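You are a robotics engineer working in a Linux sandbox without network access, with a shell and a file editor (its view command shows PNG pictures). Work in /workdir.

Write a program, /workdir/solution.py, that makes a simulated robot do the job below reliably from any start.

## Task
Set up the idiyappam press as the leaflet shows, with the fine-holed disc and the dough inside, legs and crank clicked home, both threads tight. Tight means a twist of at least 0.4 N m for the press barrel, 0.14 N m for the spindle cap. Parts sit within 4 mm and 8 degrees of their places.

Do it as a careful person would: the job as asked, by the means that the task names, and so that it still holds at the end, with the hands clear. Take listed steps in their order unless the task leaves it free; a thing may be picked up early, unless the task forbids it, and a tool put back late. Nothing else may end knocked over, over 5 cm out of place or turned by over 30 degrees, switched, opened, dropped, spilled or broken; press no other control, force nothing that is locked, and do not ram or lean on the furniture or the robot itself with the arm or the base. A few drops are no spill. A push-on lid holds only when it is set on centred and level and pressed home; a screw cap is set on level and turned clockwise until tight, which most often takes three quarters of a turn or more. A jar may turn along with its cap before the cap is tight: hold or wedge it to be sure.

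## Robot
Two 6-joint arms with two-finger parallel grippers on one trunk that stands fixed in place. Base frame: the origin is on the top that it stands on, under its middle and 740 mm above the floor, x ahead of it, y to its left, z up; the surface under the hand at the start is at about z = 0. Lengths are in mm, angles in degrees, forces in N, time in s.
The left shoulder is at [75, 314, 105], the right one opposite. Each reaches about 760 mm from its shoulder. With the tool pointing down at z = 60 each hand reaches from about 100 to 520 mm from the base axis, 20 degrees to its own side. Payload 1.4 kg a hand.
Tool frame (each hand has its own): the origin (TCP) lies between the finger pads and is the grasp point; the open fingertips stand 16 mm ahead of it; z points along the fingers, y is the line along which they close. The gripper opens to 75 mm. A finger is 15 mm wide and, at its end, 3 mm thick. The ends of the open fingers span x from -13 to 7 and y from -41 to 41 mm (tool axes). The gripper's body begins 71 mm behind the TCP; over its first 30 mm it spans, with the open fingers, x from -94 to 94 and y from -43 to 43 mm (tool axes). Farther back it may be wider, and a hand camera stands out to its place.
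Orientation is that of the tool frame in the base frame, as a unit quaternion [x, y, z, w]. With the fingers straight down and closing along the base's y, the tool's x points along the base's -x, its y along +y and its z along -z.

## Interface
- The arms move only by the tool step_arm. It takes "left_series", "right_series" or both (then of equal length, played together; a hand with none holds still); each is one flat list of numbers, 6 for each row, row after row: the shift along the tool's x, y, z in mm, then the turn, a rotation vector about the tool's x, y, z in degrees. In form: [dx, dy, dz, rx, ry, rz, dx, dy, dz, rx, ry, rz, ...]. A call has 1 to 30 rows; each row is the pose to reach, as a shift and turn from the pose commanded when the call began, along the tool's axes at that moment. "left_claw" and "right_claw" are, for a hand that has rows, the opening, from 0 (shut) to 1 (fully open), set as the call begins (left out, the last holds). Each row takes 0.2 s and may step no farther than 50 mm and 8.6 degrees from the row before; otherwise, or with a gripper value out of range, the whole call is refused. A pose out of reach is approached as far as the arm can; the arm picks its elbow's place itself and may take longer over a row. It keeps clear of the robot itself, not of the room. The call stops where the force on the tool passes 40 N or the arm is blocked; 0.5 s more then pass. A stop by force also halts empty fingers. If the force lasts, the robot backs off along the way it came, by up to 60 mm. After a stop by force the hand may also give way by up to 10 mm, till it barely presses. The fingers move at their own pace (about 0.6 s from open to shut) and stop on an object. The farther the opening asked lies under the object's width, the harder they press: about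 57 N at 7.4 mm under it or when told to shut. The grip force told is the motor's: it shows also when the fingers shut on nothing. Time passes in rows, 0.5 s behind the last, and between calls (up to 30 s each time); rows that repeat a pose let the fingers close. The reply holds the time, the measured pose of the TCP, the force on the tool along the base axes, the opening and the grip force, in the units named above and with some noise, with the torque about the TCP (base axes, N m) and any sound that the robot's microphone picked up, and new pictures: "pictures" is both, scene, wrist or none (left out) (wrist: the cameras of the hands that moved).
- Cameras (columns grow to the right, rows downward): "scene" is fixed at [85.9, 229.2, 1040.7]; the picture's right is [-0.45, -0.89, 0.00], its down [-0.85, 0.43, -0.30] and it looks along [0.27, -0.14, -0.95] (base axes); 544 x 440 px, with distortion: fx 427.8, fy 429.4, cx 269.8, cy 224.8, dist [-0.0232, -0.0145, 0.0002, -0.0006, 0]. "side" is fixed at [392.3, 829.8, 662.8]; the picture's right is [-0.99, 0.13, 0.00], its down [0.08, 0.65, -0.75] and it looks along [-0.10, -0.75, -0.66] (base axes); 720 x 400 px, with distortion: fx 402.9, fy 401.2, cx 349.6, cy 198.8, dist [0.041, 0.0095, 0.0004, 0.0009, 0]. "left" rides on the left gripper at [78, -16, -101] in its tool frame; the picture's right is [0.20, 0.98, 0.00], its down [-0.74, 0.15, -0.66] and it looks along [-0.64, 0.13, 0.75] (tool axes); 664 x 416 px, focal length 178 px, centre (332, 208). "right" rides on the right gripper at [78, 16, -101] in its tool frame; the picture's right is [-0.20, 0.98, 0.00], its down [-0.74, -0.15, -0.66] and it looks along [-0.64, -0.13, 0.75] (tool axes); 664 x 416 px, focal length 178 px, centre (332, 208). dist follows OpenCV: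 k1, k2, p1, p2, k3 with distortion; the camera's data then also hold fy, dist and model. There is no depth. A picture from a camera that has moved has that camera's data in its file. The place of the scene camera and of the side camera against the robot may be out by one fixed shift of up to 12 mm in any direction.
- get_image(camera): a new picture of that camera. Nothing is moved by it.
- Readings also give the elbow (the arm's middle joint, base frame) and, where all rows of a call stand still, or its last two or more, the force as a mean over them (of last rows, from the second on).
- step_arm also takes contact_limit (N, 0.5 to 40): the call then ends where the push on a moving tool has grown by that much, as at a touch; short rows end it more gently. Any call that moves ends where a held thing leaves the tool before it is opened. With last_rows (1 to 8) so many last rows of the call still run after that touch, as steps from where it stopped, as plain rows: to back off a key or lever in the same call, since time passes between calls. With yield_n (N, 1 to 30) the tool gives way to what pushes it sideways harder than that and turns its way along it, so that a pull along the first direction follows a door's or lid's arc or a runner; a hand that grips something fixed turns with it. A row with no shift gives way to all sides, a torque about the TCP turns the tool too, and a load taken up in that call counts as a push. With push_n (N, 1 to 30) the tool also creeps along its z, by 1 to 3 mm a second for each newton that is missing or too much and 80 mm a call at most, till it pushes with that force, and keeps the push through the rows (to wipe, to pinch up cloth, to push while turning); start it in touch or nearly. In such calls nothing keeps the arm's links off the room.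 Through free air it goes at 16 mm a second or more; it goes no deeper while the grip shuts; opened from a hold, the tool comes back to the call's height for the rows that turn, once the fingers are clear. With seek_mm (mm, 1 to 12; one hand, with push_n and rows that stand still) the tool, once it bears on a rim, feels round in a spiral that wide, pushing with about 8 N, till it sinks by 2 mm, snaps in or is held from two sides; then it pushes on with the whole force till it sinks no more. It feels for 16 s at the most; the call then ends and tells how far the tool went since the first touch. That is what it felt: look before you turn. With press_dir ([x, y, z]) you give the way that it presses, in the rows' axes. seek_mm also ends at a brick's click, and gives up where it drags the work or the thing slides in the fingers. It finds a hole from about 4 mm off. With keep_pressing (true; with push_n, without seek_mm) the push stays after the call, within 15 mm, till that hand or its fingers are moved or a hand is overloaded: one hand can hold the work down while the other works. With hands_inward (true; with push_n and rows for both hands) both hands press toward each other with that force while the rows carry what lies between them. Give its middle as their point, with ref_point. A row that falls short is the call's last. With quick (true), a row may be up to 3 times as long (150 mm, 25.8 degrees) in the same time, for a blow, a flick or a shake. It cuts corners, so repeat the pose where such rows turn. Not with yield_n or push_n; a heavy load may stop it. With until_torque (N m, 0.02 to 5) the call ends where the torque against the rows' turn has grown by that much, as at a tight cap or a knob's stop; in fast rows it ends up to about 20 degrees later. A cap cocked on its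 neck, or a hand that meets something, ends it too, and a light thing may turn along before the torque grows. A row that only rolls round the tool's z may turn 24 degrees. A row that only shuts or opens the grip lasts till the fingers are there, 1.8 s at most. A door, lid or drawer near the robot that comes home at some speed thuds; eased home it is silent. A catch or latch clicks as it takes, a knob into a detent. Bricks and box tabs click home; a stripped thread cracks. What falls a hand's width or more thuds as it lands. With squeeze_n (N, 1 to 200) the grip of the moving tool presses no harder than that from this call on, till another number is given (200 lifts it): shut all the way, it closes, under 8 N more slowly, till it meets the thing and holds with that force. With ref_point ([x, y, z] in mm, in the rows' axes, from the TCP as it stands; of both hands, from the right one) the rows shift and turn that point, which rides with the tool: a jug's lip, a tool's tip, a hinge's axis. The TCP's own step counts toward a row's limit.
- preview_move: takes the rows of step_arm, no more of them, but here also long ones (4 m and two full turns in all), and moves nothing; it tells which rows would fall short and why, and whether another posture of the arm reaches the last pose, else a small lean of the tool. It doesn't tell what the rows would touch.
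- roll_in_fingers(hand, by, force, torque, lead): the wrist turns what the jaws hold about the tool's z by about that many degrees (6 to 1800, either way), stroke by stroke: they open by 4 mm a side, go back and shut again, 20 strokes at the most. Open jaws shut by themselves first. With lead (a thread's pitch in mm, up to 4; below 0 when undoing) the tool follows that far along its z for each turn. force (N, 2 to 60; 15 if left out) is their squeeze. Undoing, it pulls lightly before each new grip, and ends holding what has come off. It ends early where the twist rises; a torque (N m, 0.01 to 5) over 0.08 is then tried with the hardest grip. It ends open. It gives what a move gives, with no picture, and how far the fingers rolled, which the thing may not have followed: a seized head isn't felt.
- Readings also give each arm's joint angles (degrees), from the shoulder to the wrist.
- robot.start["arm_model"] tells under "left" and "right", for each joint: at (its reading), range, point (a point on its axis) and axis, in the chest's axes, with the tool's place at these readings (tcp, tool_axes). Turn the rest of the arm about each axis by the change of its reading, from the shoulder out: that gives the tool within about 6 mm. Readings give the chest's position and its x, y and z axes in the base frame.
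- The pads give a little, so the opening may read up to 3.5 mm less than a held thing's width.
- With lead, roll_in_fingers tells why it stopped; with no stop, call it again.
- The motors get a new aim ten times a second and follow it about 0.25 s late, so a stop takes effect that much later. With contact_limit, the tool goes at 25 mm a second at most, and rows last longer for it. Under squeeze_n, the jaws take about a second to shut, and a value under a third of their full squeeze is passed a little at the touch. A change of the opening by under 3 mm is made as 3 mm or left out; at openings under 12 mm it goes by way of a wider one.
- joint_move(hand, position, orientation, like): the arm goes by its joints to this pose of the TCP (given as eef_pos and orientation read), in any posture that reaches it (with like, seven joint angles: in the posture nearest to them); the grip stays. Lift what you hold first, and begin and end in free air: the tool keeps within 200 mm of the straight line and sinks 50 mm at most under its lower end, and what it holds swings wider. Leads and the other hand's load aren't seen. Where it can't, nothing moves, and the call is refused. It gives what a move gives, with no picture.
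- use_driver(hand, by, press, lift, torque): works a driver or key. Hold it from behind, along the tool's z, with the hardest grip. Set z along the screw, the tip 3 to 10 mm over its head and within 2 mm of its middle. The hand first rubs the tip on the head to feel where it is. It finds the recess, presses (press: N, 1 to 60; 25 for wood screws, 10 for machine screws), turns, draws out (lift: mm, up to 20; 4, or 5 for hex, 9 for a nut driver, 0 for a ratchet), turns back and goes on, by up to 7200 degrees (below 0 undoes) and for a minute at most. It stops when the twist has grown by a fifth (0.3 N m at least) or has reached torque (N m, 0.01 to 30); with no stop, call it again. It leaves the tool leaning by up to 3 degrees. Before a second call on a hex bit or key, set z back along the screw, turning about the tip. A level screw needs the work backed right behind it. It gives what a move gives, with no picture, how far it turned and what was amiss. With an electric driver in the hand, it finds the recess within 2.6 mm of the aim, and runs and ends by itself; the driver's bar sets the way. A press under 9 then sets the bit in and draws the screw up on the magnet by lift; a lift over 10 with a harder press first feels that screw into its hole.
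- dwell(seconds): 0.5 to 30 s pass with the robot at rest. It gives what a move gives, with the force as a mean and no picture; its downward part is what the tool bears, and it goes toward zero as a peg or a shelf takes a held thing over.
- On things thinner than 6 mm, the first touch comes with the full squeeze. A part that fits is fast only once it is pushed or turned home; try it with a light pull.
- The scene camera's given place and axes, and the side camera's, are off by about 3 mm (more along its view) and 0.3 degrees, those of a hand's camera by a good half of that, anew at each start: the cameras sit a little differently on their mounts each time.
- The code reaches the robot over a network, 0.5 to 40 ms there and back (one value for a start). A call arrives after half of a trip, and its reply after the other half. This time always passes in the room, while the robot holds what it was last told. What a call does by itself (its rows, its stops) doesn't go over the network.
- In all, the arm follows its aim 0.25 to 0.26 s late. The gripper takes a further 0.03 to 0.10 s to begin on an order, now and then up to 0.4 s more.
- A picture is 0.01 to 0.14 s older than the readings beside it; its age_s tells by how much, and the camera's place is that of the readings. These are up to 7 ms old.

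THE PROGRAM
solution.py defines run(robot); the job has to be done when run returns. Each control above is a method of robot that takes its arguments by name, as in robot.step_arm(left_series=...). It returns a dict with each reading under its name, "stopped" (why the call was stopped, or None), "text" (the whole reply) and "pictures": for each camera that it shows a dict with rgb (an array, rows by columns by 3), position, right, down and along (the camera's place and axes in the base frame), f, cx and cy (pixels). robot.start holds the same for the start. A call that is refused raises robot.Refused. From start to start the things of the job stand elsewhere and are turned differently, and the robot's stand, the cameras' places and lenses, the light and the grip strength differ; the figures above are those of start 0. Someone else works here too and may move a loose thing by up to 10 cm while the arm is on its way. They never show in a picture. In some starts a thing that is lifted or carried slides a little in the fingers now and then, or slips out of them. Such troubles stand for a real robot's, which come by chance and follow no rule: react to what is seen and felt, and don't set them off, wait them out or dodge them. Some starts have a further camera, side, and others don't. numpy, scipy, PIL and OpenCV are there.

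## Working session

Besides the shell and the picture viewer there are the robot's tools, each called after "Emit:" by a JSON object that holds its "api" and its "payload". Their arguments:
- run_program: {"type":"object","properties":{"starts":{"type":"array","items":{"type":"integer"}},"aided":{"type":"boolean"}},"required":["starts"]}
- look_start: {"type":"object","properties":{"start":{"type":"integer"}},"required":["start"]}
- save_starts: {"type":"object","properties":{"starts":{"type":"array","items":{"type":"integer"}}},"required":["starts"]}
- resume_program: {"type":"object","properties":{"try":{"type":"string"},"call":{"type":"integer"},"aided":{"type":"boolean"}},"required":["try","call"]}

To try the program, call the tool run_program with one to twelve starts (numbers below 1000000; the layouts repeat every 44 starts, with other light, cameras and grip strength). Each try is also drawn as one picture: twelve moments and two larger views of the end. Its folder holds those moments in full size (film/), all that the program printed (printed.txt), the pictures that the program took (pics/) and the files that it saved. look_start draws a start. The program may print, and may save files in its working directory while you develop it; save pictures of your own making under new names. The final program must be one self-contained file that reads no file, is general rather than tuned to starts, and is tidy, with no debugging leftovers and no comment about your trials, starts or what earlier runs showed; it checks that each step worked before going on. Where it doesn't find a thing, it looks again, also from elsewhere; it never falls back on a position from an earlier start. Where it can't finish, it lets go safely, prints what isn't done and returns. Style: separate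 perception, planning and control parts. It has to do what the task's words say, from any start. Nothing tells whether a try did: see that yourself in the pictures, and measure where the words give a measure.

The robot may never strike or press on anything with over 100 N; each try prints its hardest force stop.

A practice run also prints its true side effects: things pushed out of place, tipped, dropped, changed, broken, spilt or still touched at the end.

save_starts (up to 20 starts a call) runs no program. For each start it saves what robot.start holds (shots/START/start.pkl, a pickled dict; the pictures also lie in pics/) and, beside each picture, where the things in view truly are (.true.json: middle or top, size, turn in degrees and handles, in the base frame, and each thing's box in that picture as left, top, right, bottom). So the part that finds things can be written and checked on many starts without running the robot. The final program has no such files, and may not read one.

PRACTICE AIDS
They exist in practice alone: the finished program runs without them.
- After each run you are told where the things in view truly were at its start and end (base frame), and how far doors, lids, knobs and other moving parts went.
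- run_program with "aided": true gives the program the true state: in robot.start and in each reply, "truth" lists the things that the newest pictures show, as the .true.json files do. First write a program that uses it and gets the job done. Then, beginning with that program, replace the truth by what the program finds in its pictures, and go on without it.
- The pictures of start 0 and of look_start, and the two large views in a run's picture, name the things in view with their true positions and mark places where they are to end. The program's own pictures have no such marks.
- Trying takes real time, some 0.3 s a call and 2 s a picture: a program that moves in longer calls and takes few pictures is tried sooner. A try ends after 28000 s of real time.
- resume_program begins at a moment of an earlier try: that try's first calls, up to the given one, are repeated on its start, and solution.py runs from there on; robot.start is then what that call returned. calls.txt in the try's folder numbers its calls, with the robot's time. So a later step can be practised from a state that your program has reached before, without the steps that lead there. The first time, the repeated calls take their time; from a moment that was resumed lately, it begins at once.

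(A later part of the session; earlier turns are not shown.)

Emit:
{"api": "run_program", "payload": {"starts": [731,458,775,760,770,782], "aided": true}}

```text
start 731: the program ran to its end; ended at 629 s after 384 calls; force stops 0; side effects: none; picture: runs/053_start731/film.png
truly, at the start (base frame, mm): round press board middle [437.0, 289.0, 10.0], turned -139.0 degrees; noodle dish middle [675.0, 608.0, 14.0], turned -152.0 degrees; three-cornered bracket middle [543.0, 531.0, 15.0], turned -152.0 degrees; fine-holed disc middle [195.0, 182.0, 16.0], turned -137.0 degrees; rice dough roll middle [320.0, 176.0, 31.0], turned -137.0 degrees; brass piston middle [260.0, 126.0, 16.0], turned -137.0 degrees; press leg middle [757.0, 495.0, 54.0], turned -152.0 degrees; press leg middle [709.0, 469.0, 54.0], turned -152.0 degrees; press leg middle [660.0, 444.0, 54.0], turned -152.0 degrees; press barrel middle [360.0, 97.0, 44.0], turned -137.0 degrees; spindle cap middle [277.0, 20.0, 39.0], turned -137.0 degrees; press crank middle [181.0, 54.0, 23.0], turned -137.0 degrees; dark tray middle [241.0, 102.0, 7.0], turned -137.0 degrees; star-holed disc middle [253.0, 236.0, 16.0], turned -137.0 degrees; slotted disc middle [136.0, 128.0, 16.0], turned -137.0 degrees
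truly, at the end (base frame, mm): round press board middle [438.0, 290.0, 10.0], turned -140.0 degrees; noodle dish middle [437.0, 290.0, 30.0], turned 138.0 degrees; three-cornered bracket middle [448.0, 279.0, 101.0], turned -140.0 degrees; fine-holed disc middle [438.0, 291.0, 97.0], turned -127.0 degrees; rice dough roll middle [320.0, 176.0, 31.0], turned -137.0 degrees; brass piston middle [260.0, 126.0, 16.0], turned -137.0 degrees; press leg middle [376.0, 279.0, 54.0], turned -137.0 degrees; press leg middle [459.0, 348.0, 54.0], turned -125.0 degrees; press leg middle [477.0, 242.0, 54.0], turned -154.0 degrees; press barrel middle [360.0, 97.0, 44.0], turned -137.0 degrees; spindle cap middle [277.0, 20.0, 39.0], turned -137.0 degrees; press crank middle [181.0, 54.0, 23.0], turned -137.0 degrees; star-holed disc middle [253.0, 236.0, 16.0], turned -137.0 degrees; press leaflet middle [651.0, 128.0, 133.0], turned -134.0 degrees; dark tray middle [241.0, 102.0, 7.0], turned -137.0 degrees; dark tray middle [618.0, 532.0, 10.0], turned -152.0 degrees
Setback (set in leg 3): the fingers do not hold the leg
Setback (set in the dish): the dish sits off its place
Setback (set in the disc): stopped in row 5 (left hand): the held thing left the tool; the commanded pose is now the measured one

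start 458: the program ran to its end; ended at 338 s after 208 calls; force stops 0; side effects: none; picture: runs/053_start458/film.png
truly, at the start (base frame, mm): round press board middle [354.0, 161.0, 10.0], turned -76.0 degrees; noodle dish middle [300.0, 550.0, 14.0], turned -100.0 degrees; three-cornered bracket middle [279.0, 399.0, 15.0], turned -100.0 degrees; fine-holed disc middle [268.0, -96.0, 16.0], turned -91.0 degrees; rice dough roll middle [358.0, -9.0, 31.0], turned -91.0 degrees; brass piston middle [353.0, -87.0, 16.0], turned -91.0 degrees; press leg middle [440.0, 546.0, 54.0], turned -100.0 degrees; press leg middle [430.0, 492.0, 54.0], turned -100.0 degrees; press leg middle [420.0, 437.0, 54.0], turned -100.0 degrees; press barrel middle [443.0, -34.0, 44.0], turned -91.0 degrees; spindle cap middle [442.0, -148.0, 39.0], turned -91.0 degrees; press crank middle [352.0, -194.0, 23.0], turned -91.0 degrees; slotted disc middle [267.0, -176.0, 16.0], turned -91.0 degrees; dark tray middle [357.0, -117.0, 7.0], turned -91.0 degrees; dark tray middle [325.0, 460.0, 10.0], turned -100.0 degrees; star-holed disc middle [268.0, -16.0, 16.0], turned -91.0 degrees
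truly, at the end (base frame, mm): round press board middle [354.0, 161.0, 10.0], turned -76.0 degrees; noodle dish middle [352.0, 162.0, 30.0], turned 126.0 degrees; three-cornered bracket middle [349.0, 146.0, 101.0], turned 164.0 degrees; fine-holed disc middle [354.0, 161.0, 97.0], turned -53.0 degrees; rice dough roll middle [358.0, -9.0, 31.0], turned -91.0 degrees; brass piston middle [353.0, -87.0, 16.0], turned -91.0 degrees; press leg middle [310.0, 206.0, 54.0], turned -155.0 degrees; press leg middle [337.0, 102.0, 54.0], turned -149.0 degrees; press leg middle [414.0, 177.0, 54.0], turned -126.0 degrees; press barrel middle [443.0, -34.0, 44.0], turned -91.0 degrees; spindle cap middle [442.0, -148.0, 39.0], turned -91.0 degrees; press crank middle [352.0, -194.0, 23.0], turned -91.0 degrees; star-holed disc middle [268.0, -16.0, 16.0], turned -91.0 degrees; press leaflet middle [616.0, 132.0, 133.0], turned -90.0 degrees; dark tray middle [357.0, -117.0, 7.0], turned -91.0 degrees; dark tray middle [325.0, 460.0, 10.0], turned -100.0 degrees

start 775: the program ran to its end; ended at 363 s after 217 calls; force stops 0; side effects: none; picture: runs/053_start775/film.png
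truly, at the start (base frame, mm): round press board middle [437.0, 289.0, 10.0], turned -139.0 degrees; noodle dish middle [675.0, 608.0, 14.0], turned -152.0 degrees; three-cornered bracket middle [543.0, 531.0, 15.0], turned -152.0 degrees; fine-holed disc middle [195.0, 182.0, 16.0], turned -137.0 degrees; rice dough roll middle [320.0, 176.0, 31.0], turned -137.0 degrees; brass piston middle [260.0, 126.0, 16.0], turned -137.0 degrees; press leg middle [757.0, 495.0, 54.0], turned -152.0 degrees; press leg middle [709.0, 469.0, 54.0], turned -152.0 degrees; press leg middle [660.0, 444.0, 54.0], turned -152.0 degrees; press barrel middle [360.0, 97.0, 44.0], turned -137.0 degrees; spindle cap middle [277.0, 20.0, 39.0], turned -137.0 degrees; press crank middle [181.0, 54.0, 23.0], turned -137.0 degrees; dark tray middle [241.0, 102.0, 7.0], turned -137.0 degrees; star-holed disc middle [253.0, 236.0, 16.0], turned -137.0 degrees; slotted disc middle [136.0, 128.0, 16.0], turned -137.0 degrees
truly, at the end (base frame, mm): round press board middle [438.0, 290.0, 10.0], turned -139.0 degrees; noodle dish middle [436.0, 290.0, 30.0], turned 146.0 degrees; three-cornered bracket middle [448.0, 278.0, 101.0], turned -140.0 degrees; fine-holed disc middle [438.0, 290.0, 97.0], turned -113.0 degrees; rice dough roll middle [320.0, 176.0, 31.0], turned -137.0 degrees; brass piston middle [260.0, 126.0, 16.0], turned -137.0 degrees; press leg middle [377.0, 278.0, 54.0], turned -137.0 degrees; press leg middle [459.0, 348.0, 54.0], turned -125.0 degrees; press leg middle [478.0, 243.0, 54.0], turned -154.0 degrees; press barrel middle [360.0, 97.0, 44.0], turned -137.0 degrees; spindle cap middle [277.0, 20.0, 39.0], turned -137.0 degrees; press crank middle [181.0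, 54.0, 23.0], turned -137.0 degrees; star-holed disc middle [253.0, 236.0, 16.0], turned -137.0 degrees; press leaflet middle [651.0, 128.0, 133.0], turned -134.0 degrees; dark tray middle [241.0, 102.0, 7.0], turned -137.0 degrees; dark tray middle [618.0, 532.0, 10.0], turned -152.0 degrees
SLID? 153 dish [ -4.    1.5 -15.5] 13

start 760: the program ran to its end; ended at 368 s after 219 calls; force stops 0; side effects: none; picture: runs/053_start760/film.png
truly, at the start (base frame, mm): round press board middle [319.0, -146.0, 10.0], turned -90.0 degrees; noodle dish middle [319.0, 211.0, 14.0], turned -92.0 degrees; three-cornered bracket middle [319.0, 58.0, 15.0], turned -92.0 degrees; fine-holed disc middle [240.0, -385.0, 16.0], turned -93.0 degrees; rice dough roll middle [334.0, -301.0, 31.0], turned -93.0 degrees; brass piston middle [325.0, -379.0, 16.0], turned -93.0 degrees; press leg middle [457.0, 226.0, 54.0], turned -92.0 degrees; press leg middle [456.0, 171.0, 54.0], turned -92.0 degrees; press leg middle [454.0, 116.0, 54.0], turned -92.0 degrees; press barrel middle [418.0, -330.0, 44.0], turned -93.0 degrees; spindle cap middle [412.0, -443.0, 39.0], turned -93.0 degrees; press crank middle [320.0, -486.0, 23.0], turned -93.0 degrees; dark tray middle [328.0, -409.0, 7.0], turned -93.0 degrees; star-holed disc middle [244.0, -305.0, 16.0], turned -93.0 degrees; dark tray middle [356.0, 124.0, 10.0], turned -92.0 degrees; press leaflet middle [616.0, -152.0, 133.0], turned -91.0 degrees
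truly, at the end (base frame, mm): round press board middle [318.0, -145.0, 10.0], turned -90.0 degrees; noodle dish middle [319.0, -147.0, 30.0], turned -65.0 degrees; three-cornered bracket middle [334.0, -145.0, 101.0], turned -91.0 degrees; fine-holed disc middle [318.0, -145.0, 97.0], turned -36.0 degrees; rice dough roll middle [334.0, -301.0, 31.0], turned -93.0 degrees; brass piston middle [325.0, -379.0, 16.0], turned -93.0 degrees; press leg middle [288.0, -91.0, 54.0], turned -141.0 degrees; press leg middle [287.0, -198.0, 54.0], turned -139.0 degrees; press leg middle [380.0, -145.0, 54.0], turned -136.0 degrees; press barrel middle [418.0, -330.0, 44.0], turned -93.0 degrees; spindle cap middle [412.0, -443.0, 39.0], turned -93.0 degrees; press crank middle [320.0, -486.0, 23.0], turned -93.0 degrees; star-holed disc middle [244.0, -305.0, 16.0], turned -93.0 degrees; dark tray middle [328.0, -409.0, 7.0], turned -93.0 degrees; press leaflet middle [616.0, -152.0, 133.0], turned -91.0 degrees; dark tray middle [356.0, 124.0, 10.0], turned -92.0 degrees

start 770: the program ran to its end; ended at 756 s after 367 calls; force stops 0; side effects: none; picture: runs/053_start770/film.png
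truly, at the start (base frame, mm): round press board middle [365.0, 75.0, 10.0], turned -81.0 degrees; noodle dish middle [283.0, 448.0, 14.0], turned -99.0 degrees; three-cornered bracket middle [263.0, 296.0, 15.0], turned -99.0 degrees; fine-holed disc middle [259.0, -169.0, 16.0], turned -95.0 degrees; rice dough roll middle [357.0, -90.0, 31.0], turned -95.0 degrees; brass piston middle [345.0, -167.0, 16.0], turned -95.0 degrees; press leg middle [422.0, 445.0, 54.0], turned -99.0 degrees; press leg middle [413.0, 391.0, 54.0], turned -99.0 degrees; press leg middle [404.0, 337.0, 54.0], turned -100.0 degrees; press barrel middle [439.0, -121.0, 44.0], turned -95.0 degrees; spindle cap middle [429.0, -234.0, 39.0], turned -95.0 degrees; press crank middle [335.0, -274.0, 23.0], turned -95.0 degrees; dark tray middle [308.0, 358.0, 10.0], turned -99.0 degrees; dark tray middle [347.0, -197.0, 7.0], turned -95.0 degrees; slotted disc middle [252.0, -249.0, 16.0], turned -95.0 degrees; star-holed disc middle [266.0, -90.0, 16.0], turned -95.0 degrees
truly, at the end (base frame, mm): round press board middle [365.0, 75.0, 10.0], turned -81.0 degrees; noodle dish middle [282.0, 448.0, 14.0], turned -99.0 degrees; three-cornered bracket middle [263.0, 296.0, 15.0], turned -99.0 degrees; fine-holed disc middle [259.0, -169.0, 16.0], turned -95.0 degrees; rice dough roll middle [357.0, -90.0, 31.0], turned -95.0 degrees; brass piston middle [345.0, -167.0, 16.0], turned -95.0 degrees; press leg middle [355.0, 447.0, 12.0], turned 135.0 degrees; press leg middle [343.0, 17.0, 54.0], turned -160.0 degrees; press leg middle [426.0, 85.0, 54.0], turned -137.0 degrees; press barrel middle [439.0, -121.0, 44.0], turned -95.0 degrees; spindle cap middle [429.0, -234.0, 39.0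], turned -95.0 degrees; press crank middle [335.0, -274.0, 23.0], turned -95.0 degrees; dark tray middle [308.0, 358.0, 10.0], turned -99.0 degrees; slotted disc middle [252.0, -249.0, 16.0], turned -95.0 degrees
Setback (set in leg 3): the fingers do not hold the leg
TIPPED 173 press leg [355.0, 447.0, 12.0] 92
Setback (set in leg 3): no arm can stand the leg up
TIPPED 206 press leg [355.0, 447.0, 12.0] 92
Setback (set in leg 3): no arm can stand the leg up
TIPPED 244 press leg [355.0, 447.0, 12.0] 92
Setback (set in leg 3): no arm can stand the leg up
TIPPED 268 press leg [355.0, 447.0, 12.0] 92
Setback (set in leg 3): no arm can stand the leg up
TIPPED 296 press leg [355.0, 447.0, 12.0] 92
Setback (set in leg 3): no arm can stand the leg up
TIPPED 329 press leg [355.0, 447.0, 12.0] 92
Setback (set in leg 3): no arm can stand the leg up
TIPPED 367 press leg [355.0, 447.0, 12.0] 92
Setback (set in leg 3): no arm can stand the leg up
Not done: set in leg 3, set in the dish, set in the bracket, set in the disc, set in the barrel, screw the barrel tight, set in the dough, set in the piston, set in the cap, screw the cap tight, set in the crank

start 782: the program ran to its end; ended at 346 s after 214 calls; force stops 0; side effects: none; picture: runs/053_start782/film.png
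truly, at the start (base frame, mm): round press board middle [363.0, 68.0, 10.0], turned -85.0 degrees; noodle dish middle [312.0, 451.0, 14.0], turned -95.0 degrees; three-cornered bracket middle [305.0, 298.0, 15.0], turned -95.0 degrees; fine-holed disc middle [255.0, -172.0, 16.0], turned -98.0 degrees; rice dough roll middle [356.0, -97.0, 31.0], turned -98.0 degrees; brass piston middle [340.0, -174.0, 16.0], turned -98.0 degrees; press leg middle [451.0, 460.0, 54.0], turned -95.0 degrees; press leg middle [447.0, 405.0, 54.0], turned -95.0 degrees; press leg middle [442.0, 350.0, 54.0], turned -95.0 degrees; press barrel middle [437.0, -133.0, 44.0], turned -98.0 degrees; spindle cap middle [421.0, -246.0, 39.0], turned -98.0 degrees; press crank middle [325.0, -280.0, 23.0], turned -98.0 degrees; dark tray middle [345.0, 363.0, 10.0], turned -95.0 degrees; dark tray middle [341.0, -204.0, 7.0], turned -98.0 degrees; slotted disc middle [244.0, -251.0, 16.0], turned -98.0 degrees; star-holed disc middle [266.0, -93.0, 16.0], turned -98.0 degrees
truly, at the end (base frame, mm): round press board middle [363.0, 68.0, 10.0], turned -85.0 degrees; noodle dish middle [362.0, 70.0, 30.0], turned 135.0 degrees; three-cornered bracket middle [378.0, 70.0, 101.0], turned -86.0 degrees; fine-holed disc middle [362.0, 69.0, 97.0], turned -81.0 degrees; rice dough roll middle [356.0, -97.0, 31.0], turned -98.0 degrees; brass piston middle [340.0, -174.0, 16.0], turned -98.0 degrees; press leg middle [328.0, 120.0, 54.0], turned -152.0 degrees; press leg middle [336.0, 12.0, 54.0], turned -163.0 degrees; press leg middle [425.0, 73.0, 54.0], turned -135.0 degrees; press barrel middle [437.0, -133.0, 44.0], turned -98.0 degrees; spindle cap middle [421.0, -246.0, 39.0],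 turned -98.0 degrees; press crank middle [325.0, -280.0, 23.0], turned -98.0 degrees; star-holed disc middle [266.0, -93.0, 16.0], turned -98.0 degrees; press leaflet middle [616.0, 62.0, 133.0], turned -90.0 degrees; dark tray middle [341.0, -204.0, 7.0], turned -98.0 degrees; dark tray middle [345.0, 363.0, 10.0], turned -95.0 degrees
```

```bash
cd /workdir; ls runs/053_start770 | head -50; cat runs/053_start770/out.txt | cut -c1-220 | head -120
```

```text
calls.txt
film
film.png
out.txt
pics
printed.txt
rec.pkl
solution.py
step0.pkl
step1.pkl
step2.pkl
stock173.pkl
stock206.pkl
stock244.pkl
stock268.pkl
stock296.pkl
stock329.pkl
stock367.pkl
views
   3  travel left [112.7 547.7 230.4] 78 22 gap 75.0
   5  travel right [ 112.7 -547.7  230.4] -78 22 gap 75.0
   7  travel left [305.8 486.  165. ] -32 28 gap 75.0
   9  travel left [260.2 378.7 230. ] 21 22 gap 75.0
  11  travel left [388.9 348.4 165. ] 68 14 gap 75.0
  13  travel left [287.6 304.7 165. ] 1 28 gap 75.0
  15  travel left [344.3 214.2 165. ] -78 12 gap 75.0
  17  travel left [303.2  84.6 165. ] 26 28 gap 75.0
  19  travel left [240.1  58.8 230. ] -53 20 gap 75.0
  21  travel left [239.6 -20.5 165. ] -61 28 gap 75.0
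  23  travel left [ 270.9 -122.6  165. ] -63 22 gap 75.0
  26  travel left [ 230.4 -120.3  165. ] -11 30 gap 75.0
  29  travel left [112.7 547.7 230.4] 78 22 gap 75.0
  30  travel right [ 319.8 -310.9  165. ] 70 28 gap 75.0
  32  travel right [ 296.  -262.8  165. ] 9 28 gap 75.0
  34  travel right [ 353.1 -209.5  165. ] 17 6 gap 75.0
  36  travel right [ 411.7 -151.   165. ] 82 20 gap 75.0
  38  travel right [ 245.5 -199.3  165. ] -37 20 gap 75.0
  40  travel right [ 356.2 -100.9  165. ] -25 16 gap 75.0
  42  travel right [224.5 -74.3 165. ] 54 28 gap 75.0
  44  travel right [318.2  80.2 165. ] 56 20 gap 75.0
  47  travel right [292.   85.1 165. ] 59 28 gap 75.0
  49  travel right [230.4  81.8 165. ] 2 30 gap 75.0
  51  travel right [ 112.7 -547.7  230.4] -78 22 gap 75.0
  51  found tray@[ 343.1 -187.7    0. ] err[-3.9  9.3  0. ] yaw-0.1 tilt 0.0/0
  51  found tray@[304.4 368.4   0. ] err[-3.6 10.4  0. ] yaw-0.4 tilt 0.0/0
  51  found board@[360.7  84.5  -0. ] err[-4.3  9.5 -0. ] yaw0.4 tilt 0.0/0
  51  found bracket@[243.9 309.2   4. ] err[-3.8 10.8 -0. ] yaw-0.5 tilt 0.0/0
  51  found dish@[279.1 458.8   4. ] err[-3.9 10.8 -0. ] yaw0.0 tilt 0.0/0
  51  found barrel@[437.3 -90.4   4. ] err[-3.6  9.2  0. ] yaw2.4 tilt 0.0/0
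  51  found cap@[ 425.  -225.3    4. ] err[-4.   8.7 -0. ] yaw0.0 tilt 0.0/0
  51  found piston@[ 340.7 -157.4    4. ] err[-4.3  9.6 -0. ] yaw0.0 tilt 0.0/0
  51  found dough@[352.6 -80.    4. ] err[-4.4 10.   0. ] yaw-0.0 tilt 0.0/0
  51  found crank@[ 333.9 -237.3    4. ] err[-3.5  9.8 -0. ] yaw-0.1 tilt 0.0/0
  51  found leg@[400.5 347.3   7. ] err[-3.5 10.3 -0. ] yaw-0.0 tilt 0.0/0
  51  found leg@[409.5 401.6   7. ] err[-3.5 10.6 -0. ] yaw0.0 tilt 0.0/0
  51  found leg@[418.5 455.9   7. ] err[-3.5 10.9 -0. ] yaw-0.0 tilt 0.0/0
  51  found disc@[ 254.9 -159.8   14. ] err[-4.1  9.2 -0. ] yaw-0.0 tilt 0.0/0
  51  found disc@[262.1 -79.9  14. ] err[-3.9 10.1 -0. ] yaw0.0 tilt 0.0/0
  51  found disc@[ 247.9 -239.5   14. ] err[-4.1  9.5 -0. ] yaw-0.0 tilt 0.0/0
  51  left [-0.1  0.2  0.9  1.7 -0.2 -0.6 -0.8 -0.7  1.4  0.  -0.2 -0.1  6.8 11.1  0.7  0.1 -1.  -0. ]
  51  right [-0.4 -0.1  0.3  1.1 -1.  -0.1  0.1  1.6 -2.7 -0.  -0.  -0.   1.1  9.1  0.6  0.1 -0.5 -0. ]
  51  cpu 56.55
  51  === STEP 0 leg clock 107.7 cpu 56.55
  52  travel left [400.5 347.3 120. ] 8 4 gap 40.0
  53  sight_part 0.59 leg@[400.3 347.2   7. ] err[-3.7 10.2 -0. ] yaw0.0 tilt 0.0/0 trim [ 1.4 -0.3 -0.6 -0.5 -0.3  1.1]
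  54  approach z 108.29 miss [-0.1 -0.8 -0.4] [-0.2  0.2  0.2] F [ 4.3 -0.5  1. ] gap 40.0
  55  approach z 96.62 miss [ 0.2  0.7 -0.3] [-0.2  0.1  0.2] F [ 4.8 -0.2  2. ] gap 40.0
  56  approach z 84.95 miss [ 0.4  0.7 -0.4] [-0.2 -0.2  0.2] F [3.8 0.2 0.2] gap 40.0
  57  sight_part 0.63 leg@[400.2 347.3   6.9] err[-3.8 10.3 -0.1] yaw0.0 tilt 0.0/0 trim [ 0.   0.3 -0.6 -1.4  0.1  1.3]
  58  approach z 79.88 miss [ 1.1  2.5 -2.3] [-0.1  0.1  0.5] F [2.4 1.4 2.1] gap 40.0
  59  approach z 74.88 miss [-0.5 -0.3 -1.4] [-0.2  0.5 -0. ] F [4.2 2.  0.3] gap 40.0
  60  fingers 0 -> 13.0
  62  travel left [420.9  95.1 102.6] -30 4 gap 13.0
  64  sight_held 0.47 [ 0.2  0.1 -0. ] [-0.1 -0.2  0. ]
  64  sight_press 0.67 board@[360.4  84.8  -0. ] err[-4.6  9.8 -0. ] yaw0.5 tilt 0.0/0 trim [-0.  -0.1  0.7 -0.6  0.7  0.7]
  64  TRUE-taken [-0.6 -0.9  0.3] tilt 1 0.64 TRUE-grip [-0.6 -1.1  0.3] 0.87
  65  approach z 30.0 miss [-0.4  0.8 -2.4] [-0.   0.2  0.2] F [-2.   1.4 -0.2] gap 13.0
  66  approach z 25.0 miss [-0.5 -0.  -0.5] [-0.1  0.3  0.1] F [ 3.5 -2.4 -0.8] gap 13.0
  67  sight_held 0.41 [ 0.4  0.  -0. ] [-0.2 -0.3  0. ]
  67  sight_press 0.65 board@[360.5  84.7  -0. ] err[-4.5  9.7 -0. ] yaw0.5 tilt 0.0/0 trim [-0.3  0.4  0.9 -1.  -1.1 -0.5]
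  67  TRUE-taken [ 0.2 -0.3  1. ] tilt 0 0.43 TRUE-grip [ 0.2 -0.5  1. ] 0.06
  68  approach z 19.0 miss [ 0.8 -0.5  0.5] [-0.1 -0.1  0.2] F [ 7.  -3.8  1.6] gap 13.0
  69  approach z 13.0 miss [0.2 0.1 0.3] [-0.1 -0.1  0.2] F [ 5.4 -4.   0.8] gap 13.0
  70  approach z 7.0 miss [-0.1 -0.1  0.6] [-0.1 -0.1  0.2] F [ 5.3 -2.6  1. ] gap 13.0
  71  press 6 hd -29.6 lag 0.14 miss [ 0.3  0.2 -0.9] z 6.15 F [-3.1  1.5  1.4] M -0.01 gap 13.0
  72  press 10 hd -29.6 lag 0.31 miss [ 0.7  0.7 -1.8] z 5.22 F [-1.3  0.2  8.1] M 0.02 gap 13.0
  73  press 14 hd -29.6 lag 0.26 miss [ 0.8  0.8 -2.6] z 4.39 F [-3.3  2.2 11. ] M 0.03 gap 13.0
  74  > ['heard: snap']
  74  press 17 hd -29.6 lag 0.35 miss [ 0.8  0.8 -3.7] z 3.29 F [ 3.1 -2.1 15.7] M 0.01 gap 13.0
  75  press 0.0 hd -29.25 lag -0.29 miss [-1.1 -0.8  2.6] z 5.92 F [-5.6  3.9 -3.4] M -0.03 gap 13.0
  76  fingers 36 -> 35.9
  79  sight_press 0.61 board@[360.5  84.8  -0. ] err[-4.5  9.8 -0. ] yaw0.4 tilt 0.0/0 trim [-1.4 -0.4  0.3 -0.3 -0.4  0.4]
  79  sight_fitted 0.38 leg@[421.9  94.9   6.6] err[-4.1  9.9 -0.4] yaw0.0 tilt 0.2/0 off [ 0.3 -0.1 -0.4]
  79  === STEP 1 leg clock 172.2 cpu 58.4
  80  travel left [409.5 401.6 120. ] 16 4 gap 39.8
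  81  sight_part 0.57 leg@[409.  401.4   6.9] err[-4.  10.4 -0.1] yaw0.0 tilt 0.0/0 trim [-0.2  0.3  0.4 -1.9  0.1 -0.1]
  82  approach z 108.26 miss [ 0.5 -1.3 -0.5] [ 0.   0.3 -0.4] F [5.3 1.5 2.5] gap 39.8
  83  approach z 96.6 miss [-0.5  0.1 -0.2] [ 0.1  0.1 -0.3] F [5.3 0.9 1.4] gap 39.8
  84  approach z 84.93 miss [-1.   1.1  0.7] [ 0.1  0.1 -0.1] F [5.1 0.6 1.9] gap 39.8
  85  sight_part 0.56 leg@[409.2 401.3   6.7] err[-3.8 10.3 -0.3] yaw0.0 tilt 0.0/0 trim [-1.4  0.4  0.2 -2.  -0.4 -0.8]
  86  approach z 79.74 miss [-0.7  0.2 -1.9] [ 0.1 -0.1 -0.2] F [0.5 0.4 0.9] gap 39.8
  87  approach z 74.74 miss [-0.7  0.4  1.5] [ 0.   0.2 -0.2] F [-2.5  0.7  0.4] gap 39.8
  88  fingers 0 -> 13.1
  90  travel left [338.   27.4 103.3] -44 4 gap 13.1
  91  sight_held 0.39 [-0.1  0.  -0.3] [ 0.1 -0.1 -0. ]
  91  sight_press 0.68 board@[360.5  84.4  -0. ] err[-4.5  9.4 -0. ] yaw0.4 tilt 0.0/0 | leg@[421.7  94.5   7. ] err[-4.3  9.5 -0. ] yaw-0.0 tilt 0.0/0 trim [ 0.9 -0.3  0.  -0.6 -0.7 -0.2]
  91  TRUE-taken [ 0.1 -0.4 -0.7] tilt 1 0.85 TRUE-grip [ 0.3 -0.3 -0.4] 0.9
  92  approach z 30.0 miss [-0.5  1.4  1. ] [ 0.1 -0.3  0.3] F [-0.9 -0.7  1.3] gap 13.1
  93  approach z 25.0 miss [-0.7 -1.6  1. ] [ 0.1 -0.   0.2] F [ 2.3 -1.9  1.3] gap 13.1
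  94  sight_held 0.38 [-0.  -0.1 -0.3] [ 0.1 -0.2 -0. ]
  94  sight_press 0.68 board@[360.5  84.4  -0. ] err[-4.5  9.4 -0. ] yaw0.4 tilt 0.0/0 | leg@[421.6  94.5   7. ] err[-4.4  9.5 -0. ] yaw0.0 tilt 0.0/0 trim [-0.7  0.2  0.1 -0.4 -2.   0.3]
  94  TRUE-taken [-0.  -0.1  0. ] tilt 0 0.18 TRUE-grip [0.  0.  0.3] 0.27
  95  approach z 19.0 miss [ 1.1 -0.7  2.1] [ 0.2 -0.5  0.1] F [ 3.9 -5.4  1.7] gap 13.1
  96  approach z 13.0 miss [ 0.2 -1.3  6.6] [-0.2 -0.5  0. ] F [ 4.9 -3.9  2.8] gap 13.1
  97  press 3 hd -44.46 lag 0.04 miss [-0.1 -0.6  1.7] z 19.3 F [ 0.7 -1.1  2.4] M 0.04 gap 13.1
  98  press 6 hd -44.46 lag 0.17 miss [ 0.4 -0.1  1.4] z 18.95 F [-1.2  0.6  5.7] M 0.02 gap 13.1
  99  press 9 hd -44.46 lag 0.1 miss [ 0.1 -0.7  0.9] z 18.52 F [-0.7  0.6  8.4] M 0.05 gap 13.1
 100  press 12 hd -44.46 lag 0.23 miss [ 0.6 -0.3  0.4] z 17.94 F [-3.3  3.7  8.2] M 0.0 gap 13.1
 101  approach z 7.0 miss [ 0.3 -1.3 11.5] [-0.6 -0.6 -0. ] F [ 1.6 -1.2  8.4] gap 13.1
 102  press 3 hd -44.46 lag -0.03 miss [0.6 0.5 2.5] z 19.07 F [-2.6  1.8  1.7] M 0.02 gap 13.1
 103  press 6 hd -44.46 lag -0.11 miss [-0.4 -0.4  2.1] z 18.7 F [-3.5  3.8  2.5] M -0.04 gap 13.1
 104  press 9 hd -44.46 lag -0.15 miss [-0.6 -0.7  1.8] z 18.35 F [-1.3  1.9  7.1] M 0.01 gap 13.1
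 105  press 12 hd -44.46 lag -0.15 miss [-0.5 -1.   1.4] z 17.97 F [-2.9  3.8  8.4] M 0.01 gap 13.1
 107  travel left [338.2  27.1 103.6] -44 4 gap 13.1
 108  sight_held 0.41 [-0.1  0.1 -0.4] [ 0.  -0.1 -0. ]
 108  sight_press 0.68 board@[360.5  84.4  -0. ] err[-4.5  9.4 -0. ] yaw0.4 tilt 0.0/0 | leg@[421.7  94.6   7. ] err[-4.3  9.6 -0. ] yaw-0.0 tilt 0.0/0 trim [-1.7 -0.1 -0.  -0.8 -1.3 -1.2]
 108  TRUE-taken [-0.4 -0.5  0.1] tilt 1 0.75 TRUE-grip [-0.3 -0.4  0.5] 0.81
 109  approach z 30.0 miss [ 1.4  0.7 -2.3] [0.2 0.  0.2] F [-2.   0.3 -0.5] gap 13.1
 110  approach z 25.0 miss [-0.  -0.5 -2. ] [0.2 0.2 0.2] F [ 3.  -1.3 -1.2] gap 13.1
 111  sight_held 0.4 [ 0.1  0.1 -0.3] [ 0.2 -0.3 -0. ]
 111  sight_press 0.66 board@[360.5  84.4  -0. ] err[-4.5  9.4 -0. ] yaw0.4 tilt 0.0/0 | leg@[421.6  94.5   7. ] err[-4.4  9.5 -0. ] yaw-0.0 tilt 0.0/0 trim [-0.6  0.3  0.3 -0.9 -0.8  0.1]
 111  TRUE-taken [-0.1  0.1  0. ] tilt 1 0.46 TRUE-grip [-0.1  0.2  0.3] 0.44
 112  approach z 19.0 miss [ 0.  -0.8  1.1] [-0.1 -0.2 -0.1] F [ 5.3 -4.   1.5] gap 13.1
 113  approach z 13.0 miss [0.6 0.6 0.7] [ 0.2 -0.3 -0. ] F [ 3.8 -4.3  1.7] gap 13.1
 114  approach z 7.0 miss [0.4 0.2 0.9] [ 0.3 -0.3 -0. ] F [ 3.9 -4.   0.7] gap 13.1
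 115  press 6 hd -44.45 lag -0.04 miss [ 0.3  0.1 -0.1] z 6.86 F [-2.7  2.   2.3] M 0.0 gap 13.1
 116  press 10 hd -44.45 lag -0.0 miss [ 0.5  0.3 -0.7] z 6.33 F [-0.3 -1.4  7.8] M -0.01 gap 13.1
 117  press 14 hd -44.45 lag 0.07 miss [ 0.   0.3 -1.4] z 5.56 F [ 2.2 -2.8 13.6] M 0.0 gap 13.1
 118  press 17 hd -44.45 lag 0.02 miss [-0.   0.3 -1.9] z 5.09 F [ 0.   0.5 14. ] M 0.01 gap 13.1
```

```bash
cd /workdir; wc -l src/*; cat src/s60_plan.py
```

```text
    21 src/s00_head.py
   150 src/s10_geom.py
   322 src/s20_models.py
   328 src/s30_vision.py
   180 src/s40_search.py
   330 src/s50_bench.py
   386 src/s60_plan.py
   263 src/s70_control.py
   355 src/s80_job.py
  2335 total
# ======================================================================================
# Planning: reach, free space and routes
# ======================================================================================

def tool_at(point, heading, tilt):
    """The pose of the tool that has its tip at a point."""
    turn = tool_turn(heading, tilt)
    return pose(point - turn @ TIP, turn)


def radial(arm, point):
    return bearing(point - arm.kinematics.base)


def margin(arm, tool):
    return arm.kinematics.margin(arm.motors(tool))


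def least_tilt(arm, spots, start=0.0, spare=3.0):
    """The least tilt at which the tip reaches all these points with their headings, or None."""
    for tilt in np.arange(start, 82, 2.0):
        if all(margin(arm, tool_at(point, heading, tilt)) > spare for point, heading in spots):
            return tilt
    return None


def within_reach(arm, tool, point=TIP):
    """A pose, leant outward about a point of the tool as far as the elbow and the wrist need it."""
    pivot = apply(tool, point)
    for lean in range(45):
        leant = turn_about(pivot, polar(-lean, radial(arm, pivot) + 90)) @ tool
        elbow, wrist = arm.motors(leant)[2:4]
        if elbow > Kinematics.LOW[2] + 7 and wrist < Kinematics.HIGH[3] - 1:
            return leant
    raise Setback("a pose is out of the arm's reach")


def column(centre, radius, height):
    return np.array([polar(radius, angle, z) + (*centre, 0)
                     for angle in range(0, 360, 15) for z in np.arange(0, height, 20)])


ROBOT_BODY = np.vstack([column((60, 300), 66, 180), column((60, -300), 66, 180),
                        column((-30, 0), 60, 500)])


class Space:
    """What stands in the way of a hand: things, the robot's body, the table, the leaflet, the wall."""

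    LEAFLET_SLOPE, WALL = 0.52, 160.0

    def __init__(self, things, leaflet, half_width=210.0, floor=0.0, misses=()):
        self.points = np.vstack([ROBOT_BODY] + [thing.skin() for thing in things])
        self.to_leaflet, self.half_width = inverse(leaflet), half_width
        self.floor, self.misses = floor, misses

    @classmethod
    def around(cls, bench, *left_out):
        return cls(bench.obstacles(*left_out), bench.leaflet.pose, misses=bench.misses)

    @classmethod
    def before(cls, leaflet):
        """As long as the table is unknown, the hands stay high and well in front of the leaflet."""
        return cls([], leaflet.pose @ pose((-30, 0, 0)), np.inf, floor=125)

    def plus(self, thing):
        space = copy.copy(self)
        space.points = np.vstack([self.points, thing.skin()])
        return space

    def missed(self, tool):
        """How often the fingers have shut on nothing in much the same pose."""
        return sum(norm(tool[:3, 3] - miss[:3, 3]) < 15 and abs(tool[:3, 1] @ miss[:3, 1]) > 0.9
                   for miss in self.misses)

    def pinched(self, tool, how):
        """Whether anything lies in the way of the fingers as they shut on a part."""
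        x, y, z = abs(apply(inverse(tool), self.points)).T
        return ((x < 8) & (y > how.width / 2 + 1.5) & (y < how.opening / 2) & (z < 16)).any()

    def clearance(self, tool, hulls, above=-np.inf):
        """Least distance of hulls on the tool from what is in the way above a height."""
        points = self.points[(norm(self.points - tool[:3, 3]) < 230) & (self.points[:, 2] > above)]
        least = 100.0
        for hull, frame in hulls:
            frame = tool @ frame
            x, y, z = apply(self.to_leaflet @ frame, hull.corners).T
            beside = max(y.min(), -y.max()) - self.half_width
            least = min(least, max((self.LEAFLET_SLOPE * z - x).min() - 8, beside), self.WALL - x.max())
            if self.floor > above:
                least = min(least, z.min() - self.floor)
            near = points[norm(points - apply(frame, hull.centre)) < hull.radius + least]
            if len(near):
                least = min(least, hull.distance(apply(inverse(frame), near)).min())
        return least


def hand_hulls(arm, gap):
    return gripper_hulls(gap) + [(CAMERA_STALKS[arm.sign], np.eye(4))]


LEEWAY = 32.0              # that a hand keeps from everything as it travels


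def raised(arm, q, height, back):
    """Motor angles with the tip at a height at the least, and drawn back toward the arm's foot."""
    tool = arm.rig.chain(q)[2]
    point = apply(tool, TIP)
    point[2] = max(point[2], height)
    point -= polar(back, radial(arm, point))
    tilt = least_tilt(arm, [(point, heading_of(tool))], tilt_of(tool), 1.0)
    return None if tilt is None else arm.motors(tool_at(point, heading_of(tool), tilt))


def tucked(q):
    """Motor angles with the hand drawn in and held high, on the same side of the arm's foot."""
    return np.array([q[0], -25, -20, 80, 0, q[5]])


def detours(arm, start, end):
    """Ways through the joints, as their corners: straight, by way of greater heights, or tucked in."""
    ways = [[start, end]]
    for height, back in itertools.product(range(100, 380, 40), (0, 110)):
        first, last = raised(arm, start, height, 0), raised(arm, end, height, back)
        options = [first], [last], [first, last], [first, tucked(start), tucked(end), last]
        ways += [[start, *vias, end] for vias in options if all(via is not None for via in vias)]
    return ways + [[start, tucked(start), tucked(end), end]]


def route(arm, space, hulls, start, end):
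    """Corners of a short way through the joints that keeps clear, the more so the farther out."""
    def tool(q):
        return arm.rig.chain(q)[2]

    ends = [(tool(q)[:3, 3], space.clearance(tool(q), hulls)) for q in (start, end)]
    touching = min(0.0, *(room for _, room in ends)) - 3

    def lack(corners):
        worst = 0.0
        for a, b in zip(corners, corners[1:]):
            for share in np.linspace(0, 1, 2 + int(abs(b - a).max() / 2.5))[1:]:
                here = tool(a + (b - a) * share)
                need = min(LEEWAY, *(room + 0.25 * norm(here[:3, 3] - at) for at, room in ends))
                clear = space.clearance(here, hulls)
                worst = max(worst, need - clear if clear > touching else np.inf)
                if worst >= best[0]:
                    return worst
        return worst

    best = np.inf, None
    for corners in sorted(detours(arm, start, end), key=lambda way: norm(np.diff(way, axis=0)).sum()):
        best = min(best, (lack(corners), corners), key=lambda entry: entry[0])
        if best[0] < 2.0:
            break
    if best[1] is None:
        raise Setback("the hand has no free way")
    return best[1][1:]


CLOSEST_REACH = 210.0      # from an arm's foot, at which its hand works freely


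def has_room(arm, leaflet):
    """Whether an arm stands far enough from the wall to swing past it."""
    return apply(inverse(leaflet.pose), arm.kinematics.base)[0] < -200


def rest_pose(arm):
    return arm.rig.chain(np.array([-78.0 * arm.sign, -10, -3, 81, 0, 0]))[2]


def survey_poses(arm, space, frame, count):
    """Poses from which a hand sees the board and the trays, with its joints as varied as can be."""
    options = []
    for x, y, swing, (z, lean) in itertools.product((-60, 0, 60), range(-330, 331, 55), (-50, 0, 50),
                                                    ((165, 0), (230, 0), (165, 28))):
        target = apply(frame, (x, y, z))
        heading = radial(arm, target) + swing
        point = target - polar(0.45 * z + 2 * lean, heading)
        if norm((point - arm.kinematics.base)[:2]) > CLOSEST_REACH and abs(heading) < 85:
            tilt = least_tilt(arm, [(point, heading)], lean, 5.0)
            tool = tool_at(point, heading, tilt or 0.0)
            if (tilt is not None and tilt < 31 and arm.motors(tool)[2] > -52
                    and space.clearance(tool, hand_hulls(arm, 75)) > 28):
                options.append(tool)
    angles = np.array([arm.motors(tool) for tool in options]) * (1, 1, 0.7, 2, 1.5, 0.5)
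    chosen = [norm(np.array(options)[:, :2, 3] - apply(frame, (-70, 0, 0))[:2]).argmin()]
    while len(chosen) < count:
        chosen.append(norm(angles[:, None] - angles[chosen]).min(1).argmax())
    return [options[i] for i in sorted(chosen, key=lambda i: arm.sign * angles[i, 0])]


HOVER = 45.0               # over a part before it is taken
ABOVE_ENTRY = 15.0         # over the press before a part goes in
STROKE = 96.0              # of the hand as it screws
UNLIKE_LEAFLET = 20.0      # effort that it is worth to have a handle point as the leaflet shows
FAR_TILT = 40.0            # from which on few grasps are possible, so that they are sought more finely
TILTS = [*np.arange(4, FAR_TILT, 3), *np.arange(FAR_TILT, 77, 1.5)]    # of the fingers, from straight down


@dataclass(frozen=True)
class Grasp:
    """Which arm takes a part, and how."""

    arm: object
    how: Handling
    heading: float
    tilt: float
    side: int = 1
    raised: float = 0.0        # of the tip, to keep the fingers off the table

    def tool(self, foot, turned=0.0):
        """The tool's pose when the part's foot is at a place and the part is turned by an angle."""
        how, heading = self.how, self.heading + turned
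        point = foot + polar(self.side * how.offset, heading + 90, how.height)
        return (turn_about(point, polar(-self.side * how.flare, heading))
                @ tool_at(point, heading, self.tilt))

    def on(self, part, rise=0.0):
        """The tool's pose at a height over its grip on a part, however that leans."""
        height = self.how.height
        return self.tool(apply(part.pose, height * UP) + (self.raised + rise - height) * UP)


def effort(arm, space, tool, gap, rise, push=0.0):
    """How awkward it is to come down by a height to a pose and to push there; inf if impossible."""
    low, high = arm.motors(tool), arm.motors(shifted(tool, rise * UP))
    lead = arm.lead(low, TIP, -push * UP)
    spare = min(arm.kinematics.margin(q) for q in (low, high, low + lead))
    hulls, fingertips = hand_hulls(arm, gap), apply(tool, TIP)[2] - TIP_DEPTH
    if spare < 2.5 or min(apply(tool, hull.corners)[:, 2].min() for hull, _ in hulls[2:]) < 12:
        return np.inf
    room = min(space.clearance(shifted(tool, height * UP), hulls, fingertips + 1)
               for height in np.linspace(0, rise, 3))
    if room < 2:
        return np.inf
    return (2 * max(0, 12 - room) + 0.08 * abs(low[5]) + 0.4 * max(0, -40 - low[2])
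            + max(0, 6 - spare) + 2 * max(0, abs(lead).max() - 15) + 25 * space.missed(tool))


def headings(arm, place, tilt):
    return radial(arm, place) + np.arange(-90, 91, 15 if tilt < FAR_TILT else 5)


def obstacles(bench, part):
    """What the hand must miss as it takes a part: all else, and the crank's own knob."""
    space = Space.around(bench, part)
    return space.plus(part) if part.kind == "crank" else space


def lift_of(bench, part):
    """How far a part has to be lifted straight up to be free."""
    return max(HOVER, bench.on_board(part) * (HANDLING[part.kind].entry + ABOVE_ENTRY - part.place[2]))


def standing_grasps(arms, bench, part):
    """All grasps of a standing part, the steepest first."""
    how = HANDLING[part.kind]
    shortfall = 0.0 if bench.on_stand(part) else max(TIP_DEPTH - 1.5 - how.height, 0.0)
    return [Grasp(arm, how, heading, tilt, side, shortfall)
            for tilt, arm, side in itertools.product(TILTS, arms, (1, -1)[:1 + bool(how.offset)])
            for heading in headings(arm, part.place, tilt)]


def plan_transfer(arms, bench, part, goal):
    """The best grasp for taking a part to a goal and the angle that it is turned by on the way, or None."""
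    how, space, lift = HANDLING[part.kind], obstacles(bench, part), lift_of(bench, part)
    foot = goal[:3, 3] * (1, 1, 0) + how.let_go * UP
    rise, period = how.entry + ABOVE_ENTRY - how.let_go, part.shape.period

    @functools.cache
    def placing(grasp):
        return effort(grasp.arm, space, grasp.tool(foot), how.parting, rise, how.push)

    least, best = np.inf, None
    for grasp in standing_grasps(arms, bench, part):
        if grasp.tilt >= least:
            break
        taking = grasp.tilt + effort(grasp.arm, space, grasp.on(part), how.opening, lift)
        if taking >= least or space.pinched(grasp.on(part), how):
            continue
        ends = []
        if period:
            turn = yaw_of(goal) - yaw_of(part.pose)
            ends += [(wrap(grasp.heading + turn + k), 0) for k in np.arange(0, 360, period)]
        if part.kind != "bracket":
            ends += [(end, UNLIKE_LEAFLET * bool(period)) for end in headings(grasp.arm, foot, grasp.tilt)]
        for end, penalty in ends:
            cost = taking + penalty + placing(replace(grasp, heading=end))
            if cost < least:
                least, best = cost, (grasp, wrap(end - grasp.heading))
    return best


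def plan_regrip(arms, bench, part, push, stroke=0.0):
    """The best grasp for pushing a part of the press, or for turning it by a stroke."""
    how, space = HANDLING[part.kind], obstacles(bench, part)
    best = np.inf, None
    for tilt, arm in itertools.product(TILTS, arms):
        if tilt >= best[0]:
            break
        for heading in headings(arm, part.place, tilt) + stroke / 2:
            grasp = Grasp(arm, how, heading, tilt)
            cost = tilt + max(effort(arm, space, grasp.tool(part.place, turned), how.opening, rise, push)
                              for turned, rise in ((0, 25), (-stroke / 2, 0), (-stroke - 12, 0)))
            best = min(best, (cost, grasp), key=lambda entry: entry[0])
    if best[1] is None:
        raise Setback(f"no arm can get hold of the {part.kind}")
    return best[1]


def cheapest(options, cost):
    """Those options that are possible at all, by growing cost."""
    costs = [cost(option) for option in options]
    return [options[i] for i in np.argsort(costs, kind="stable") if costs[i] < np.inf]


def fallen_grasps(arms, space, part, leans, heights):
    """Grasps of a fallen part with the fingers leaning toward its foot, the easiest first."""
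    def cost(grasp):
        return (effort(grasp.arm, with_part, grasp.on(part), grasp.how.opening, HOVER)
                + 0.5 * abs(grasps[grasp] - leans[0]))

    with_part, grasps = space.plus(part), {}
    lowest_tip = part.skin()[:, 2].min() + TIP_DEPTH + 2.5
    for arm, lean, height, way in itertools.product(arms, leans, heights, (1, -1)):
        how = replace(HANDLING[part.kind], height=height, **FALLS[part.kind].grip)
        heading = bearing(-way * part.pose[:3, 2])
        side = np.sign(part.pose[:3, 0] @ polar(1, heading + 90))
        shortfall = max(lowest_tip - apply(part.pose, height * UP)[2], 0)
        grasps[Grasp(arm, how, heading, way * lean, side, shortfall)] = lean
    return cheapest([grasp for grasp in grasps if not space.pinched(grasp.on(part), grasp.how)], cost)


def set_downs(arms, bench, space, part, lean):
    """Poses with a lean in which a part may be left; a leg stands only in its hole."""
    if part.kind == "leg" and lean == 0:
        return [bench.goal("leg") @ turn for turn in yaws(360, 20)]
    roll = bearing((-part.pose[2, 0], part.pose[2, 1]))
    spots = [spot for spot in bench.bare_spots()
             if all(norm((spot - arm.kinematics.base)[:2]) > CLOSEST_REACH for arm in arms)]
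    poses = [shifted(resting(part.kind, yaw, lean, roll), spot)
             for yaw in range(0, 360, 20) for spot in spots]
    return [end for end in poses if space.clearance(end, Thing(part.kind, np.eye(4)).hulls(), 0.5) > 22]


def easiest_ends(bench, space, grasp, part, poses):
    """The part in those poses that a grasp can bring it to, the easiest first."""
    def cost(end):
        around = space.plus(end) if part.fallen else space
        return effort(grasp.arm, around, end.pose @ hold, grasp.how.parting, HOVER,
                      grasp.how.push * bench.on_board(end))

    hold = inverse(part.pose) @ grasp.on(part)
    return cheapest([Thing(part.kind, end) for end in poses], cost)


def plan_relay(arms, bench, part):
    """A grasp for a standing part that cannot go straight in, and a handier pose to bring it to."""
    def cost(grasp):
        return grasp.tilt + effort(grasp.arm, space, grasp.on(part), grasp.how.opening, 10)

    space = obstacles(bench, part)
    poses = set_downs(arms, bench, space, part, 0)
    free = [grasp for grasp in standing_grasps(arms, bench, part)
            if not space.pinched(grasp.on(part), grasp.how)]
    for grasp in cheapest(free, cost)[:8]:
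        if ends := easiest_ends(bench, space, grasp, part, poses):
            return grasp, ends[0]
    raise Setback(f"no arm can bring the {part.kind} to its place")


def plan_righting(arms, bench, part):
    """A grasp for a fallen part, and a pose to bring it to: standing, or else lying handier."""
    fall, space = FALLS[part.kind], Space.around(bench, part)
    steep = range(42, 26, -3), fall.heights[:1]
    anyhow = sorted(range(-42, 43, 6), key=abs), fall.heights
    ways = [(steep, fall.rights_itself), (anyhow, fall.lean)]
    propped = len(fall.props) > 1 and abs(lean_of(part.pose) - fall.lean) > 4
    for grips, lean in reversed(ways) if propped else ways:
        poses = set_downs(arms, bench, space, part, lean)
        for grasp in fallen_grasps(arms, space, part, *grips)[:8]:
            for end in easiest_ends(bench, space, grasp, part, poses):
                if grips is steep or len(fallen_grasps(arms, space, end, *steep)) > 3:
                    return grasp, end
    raise Setback(f"no arm can stand the {part.kind} up")
```

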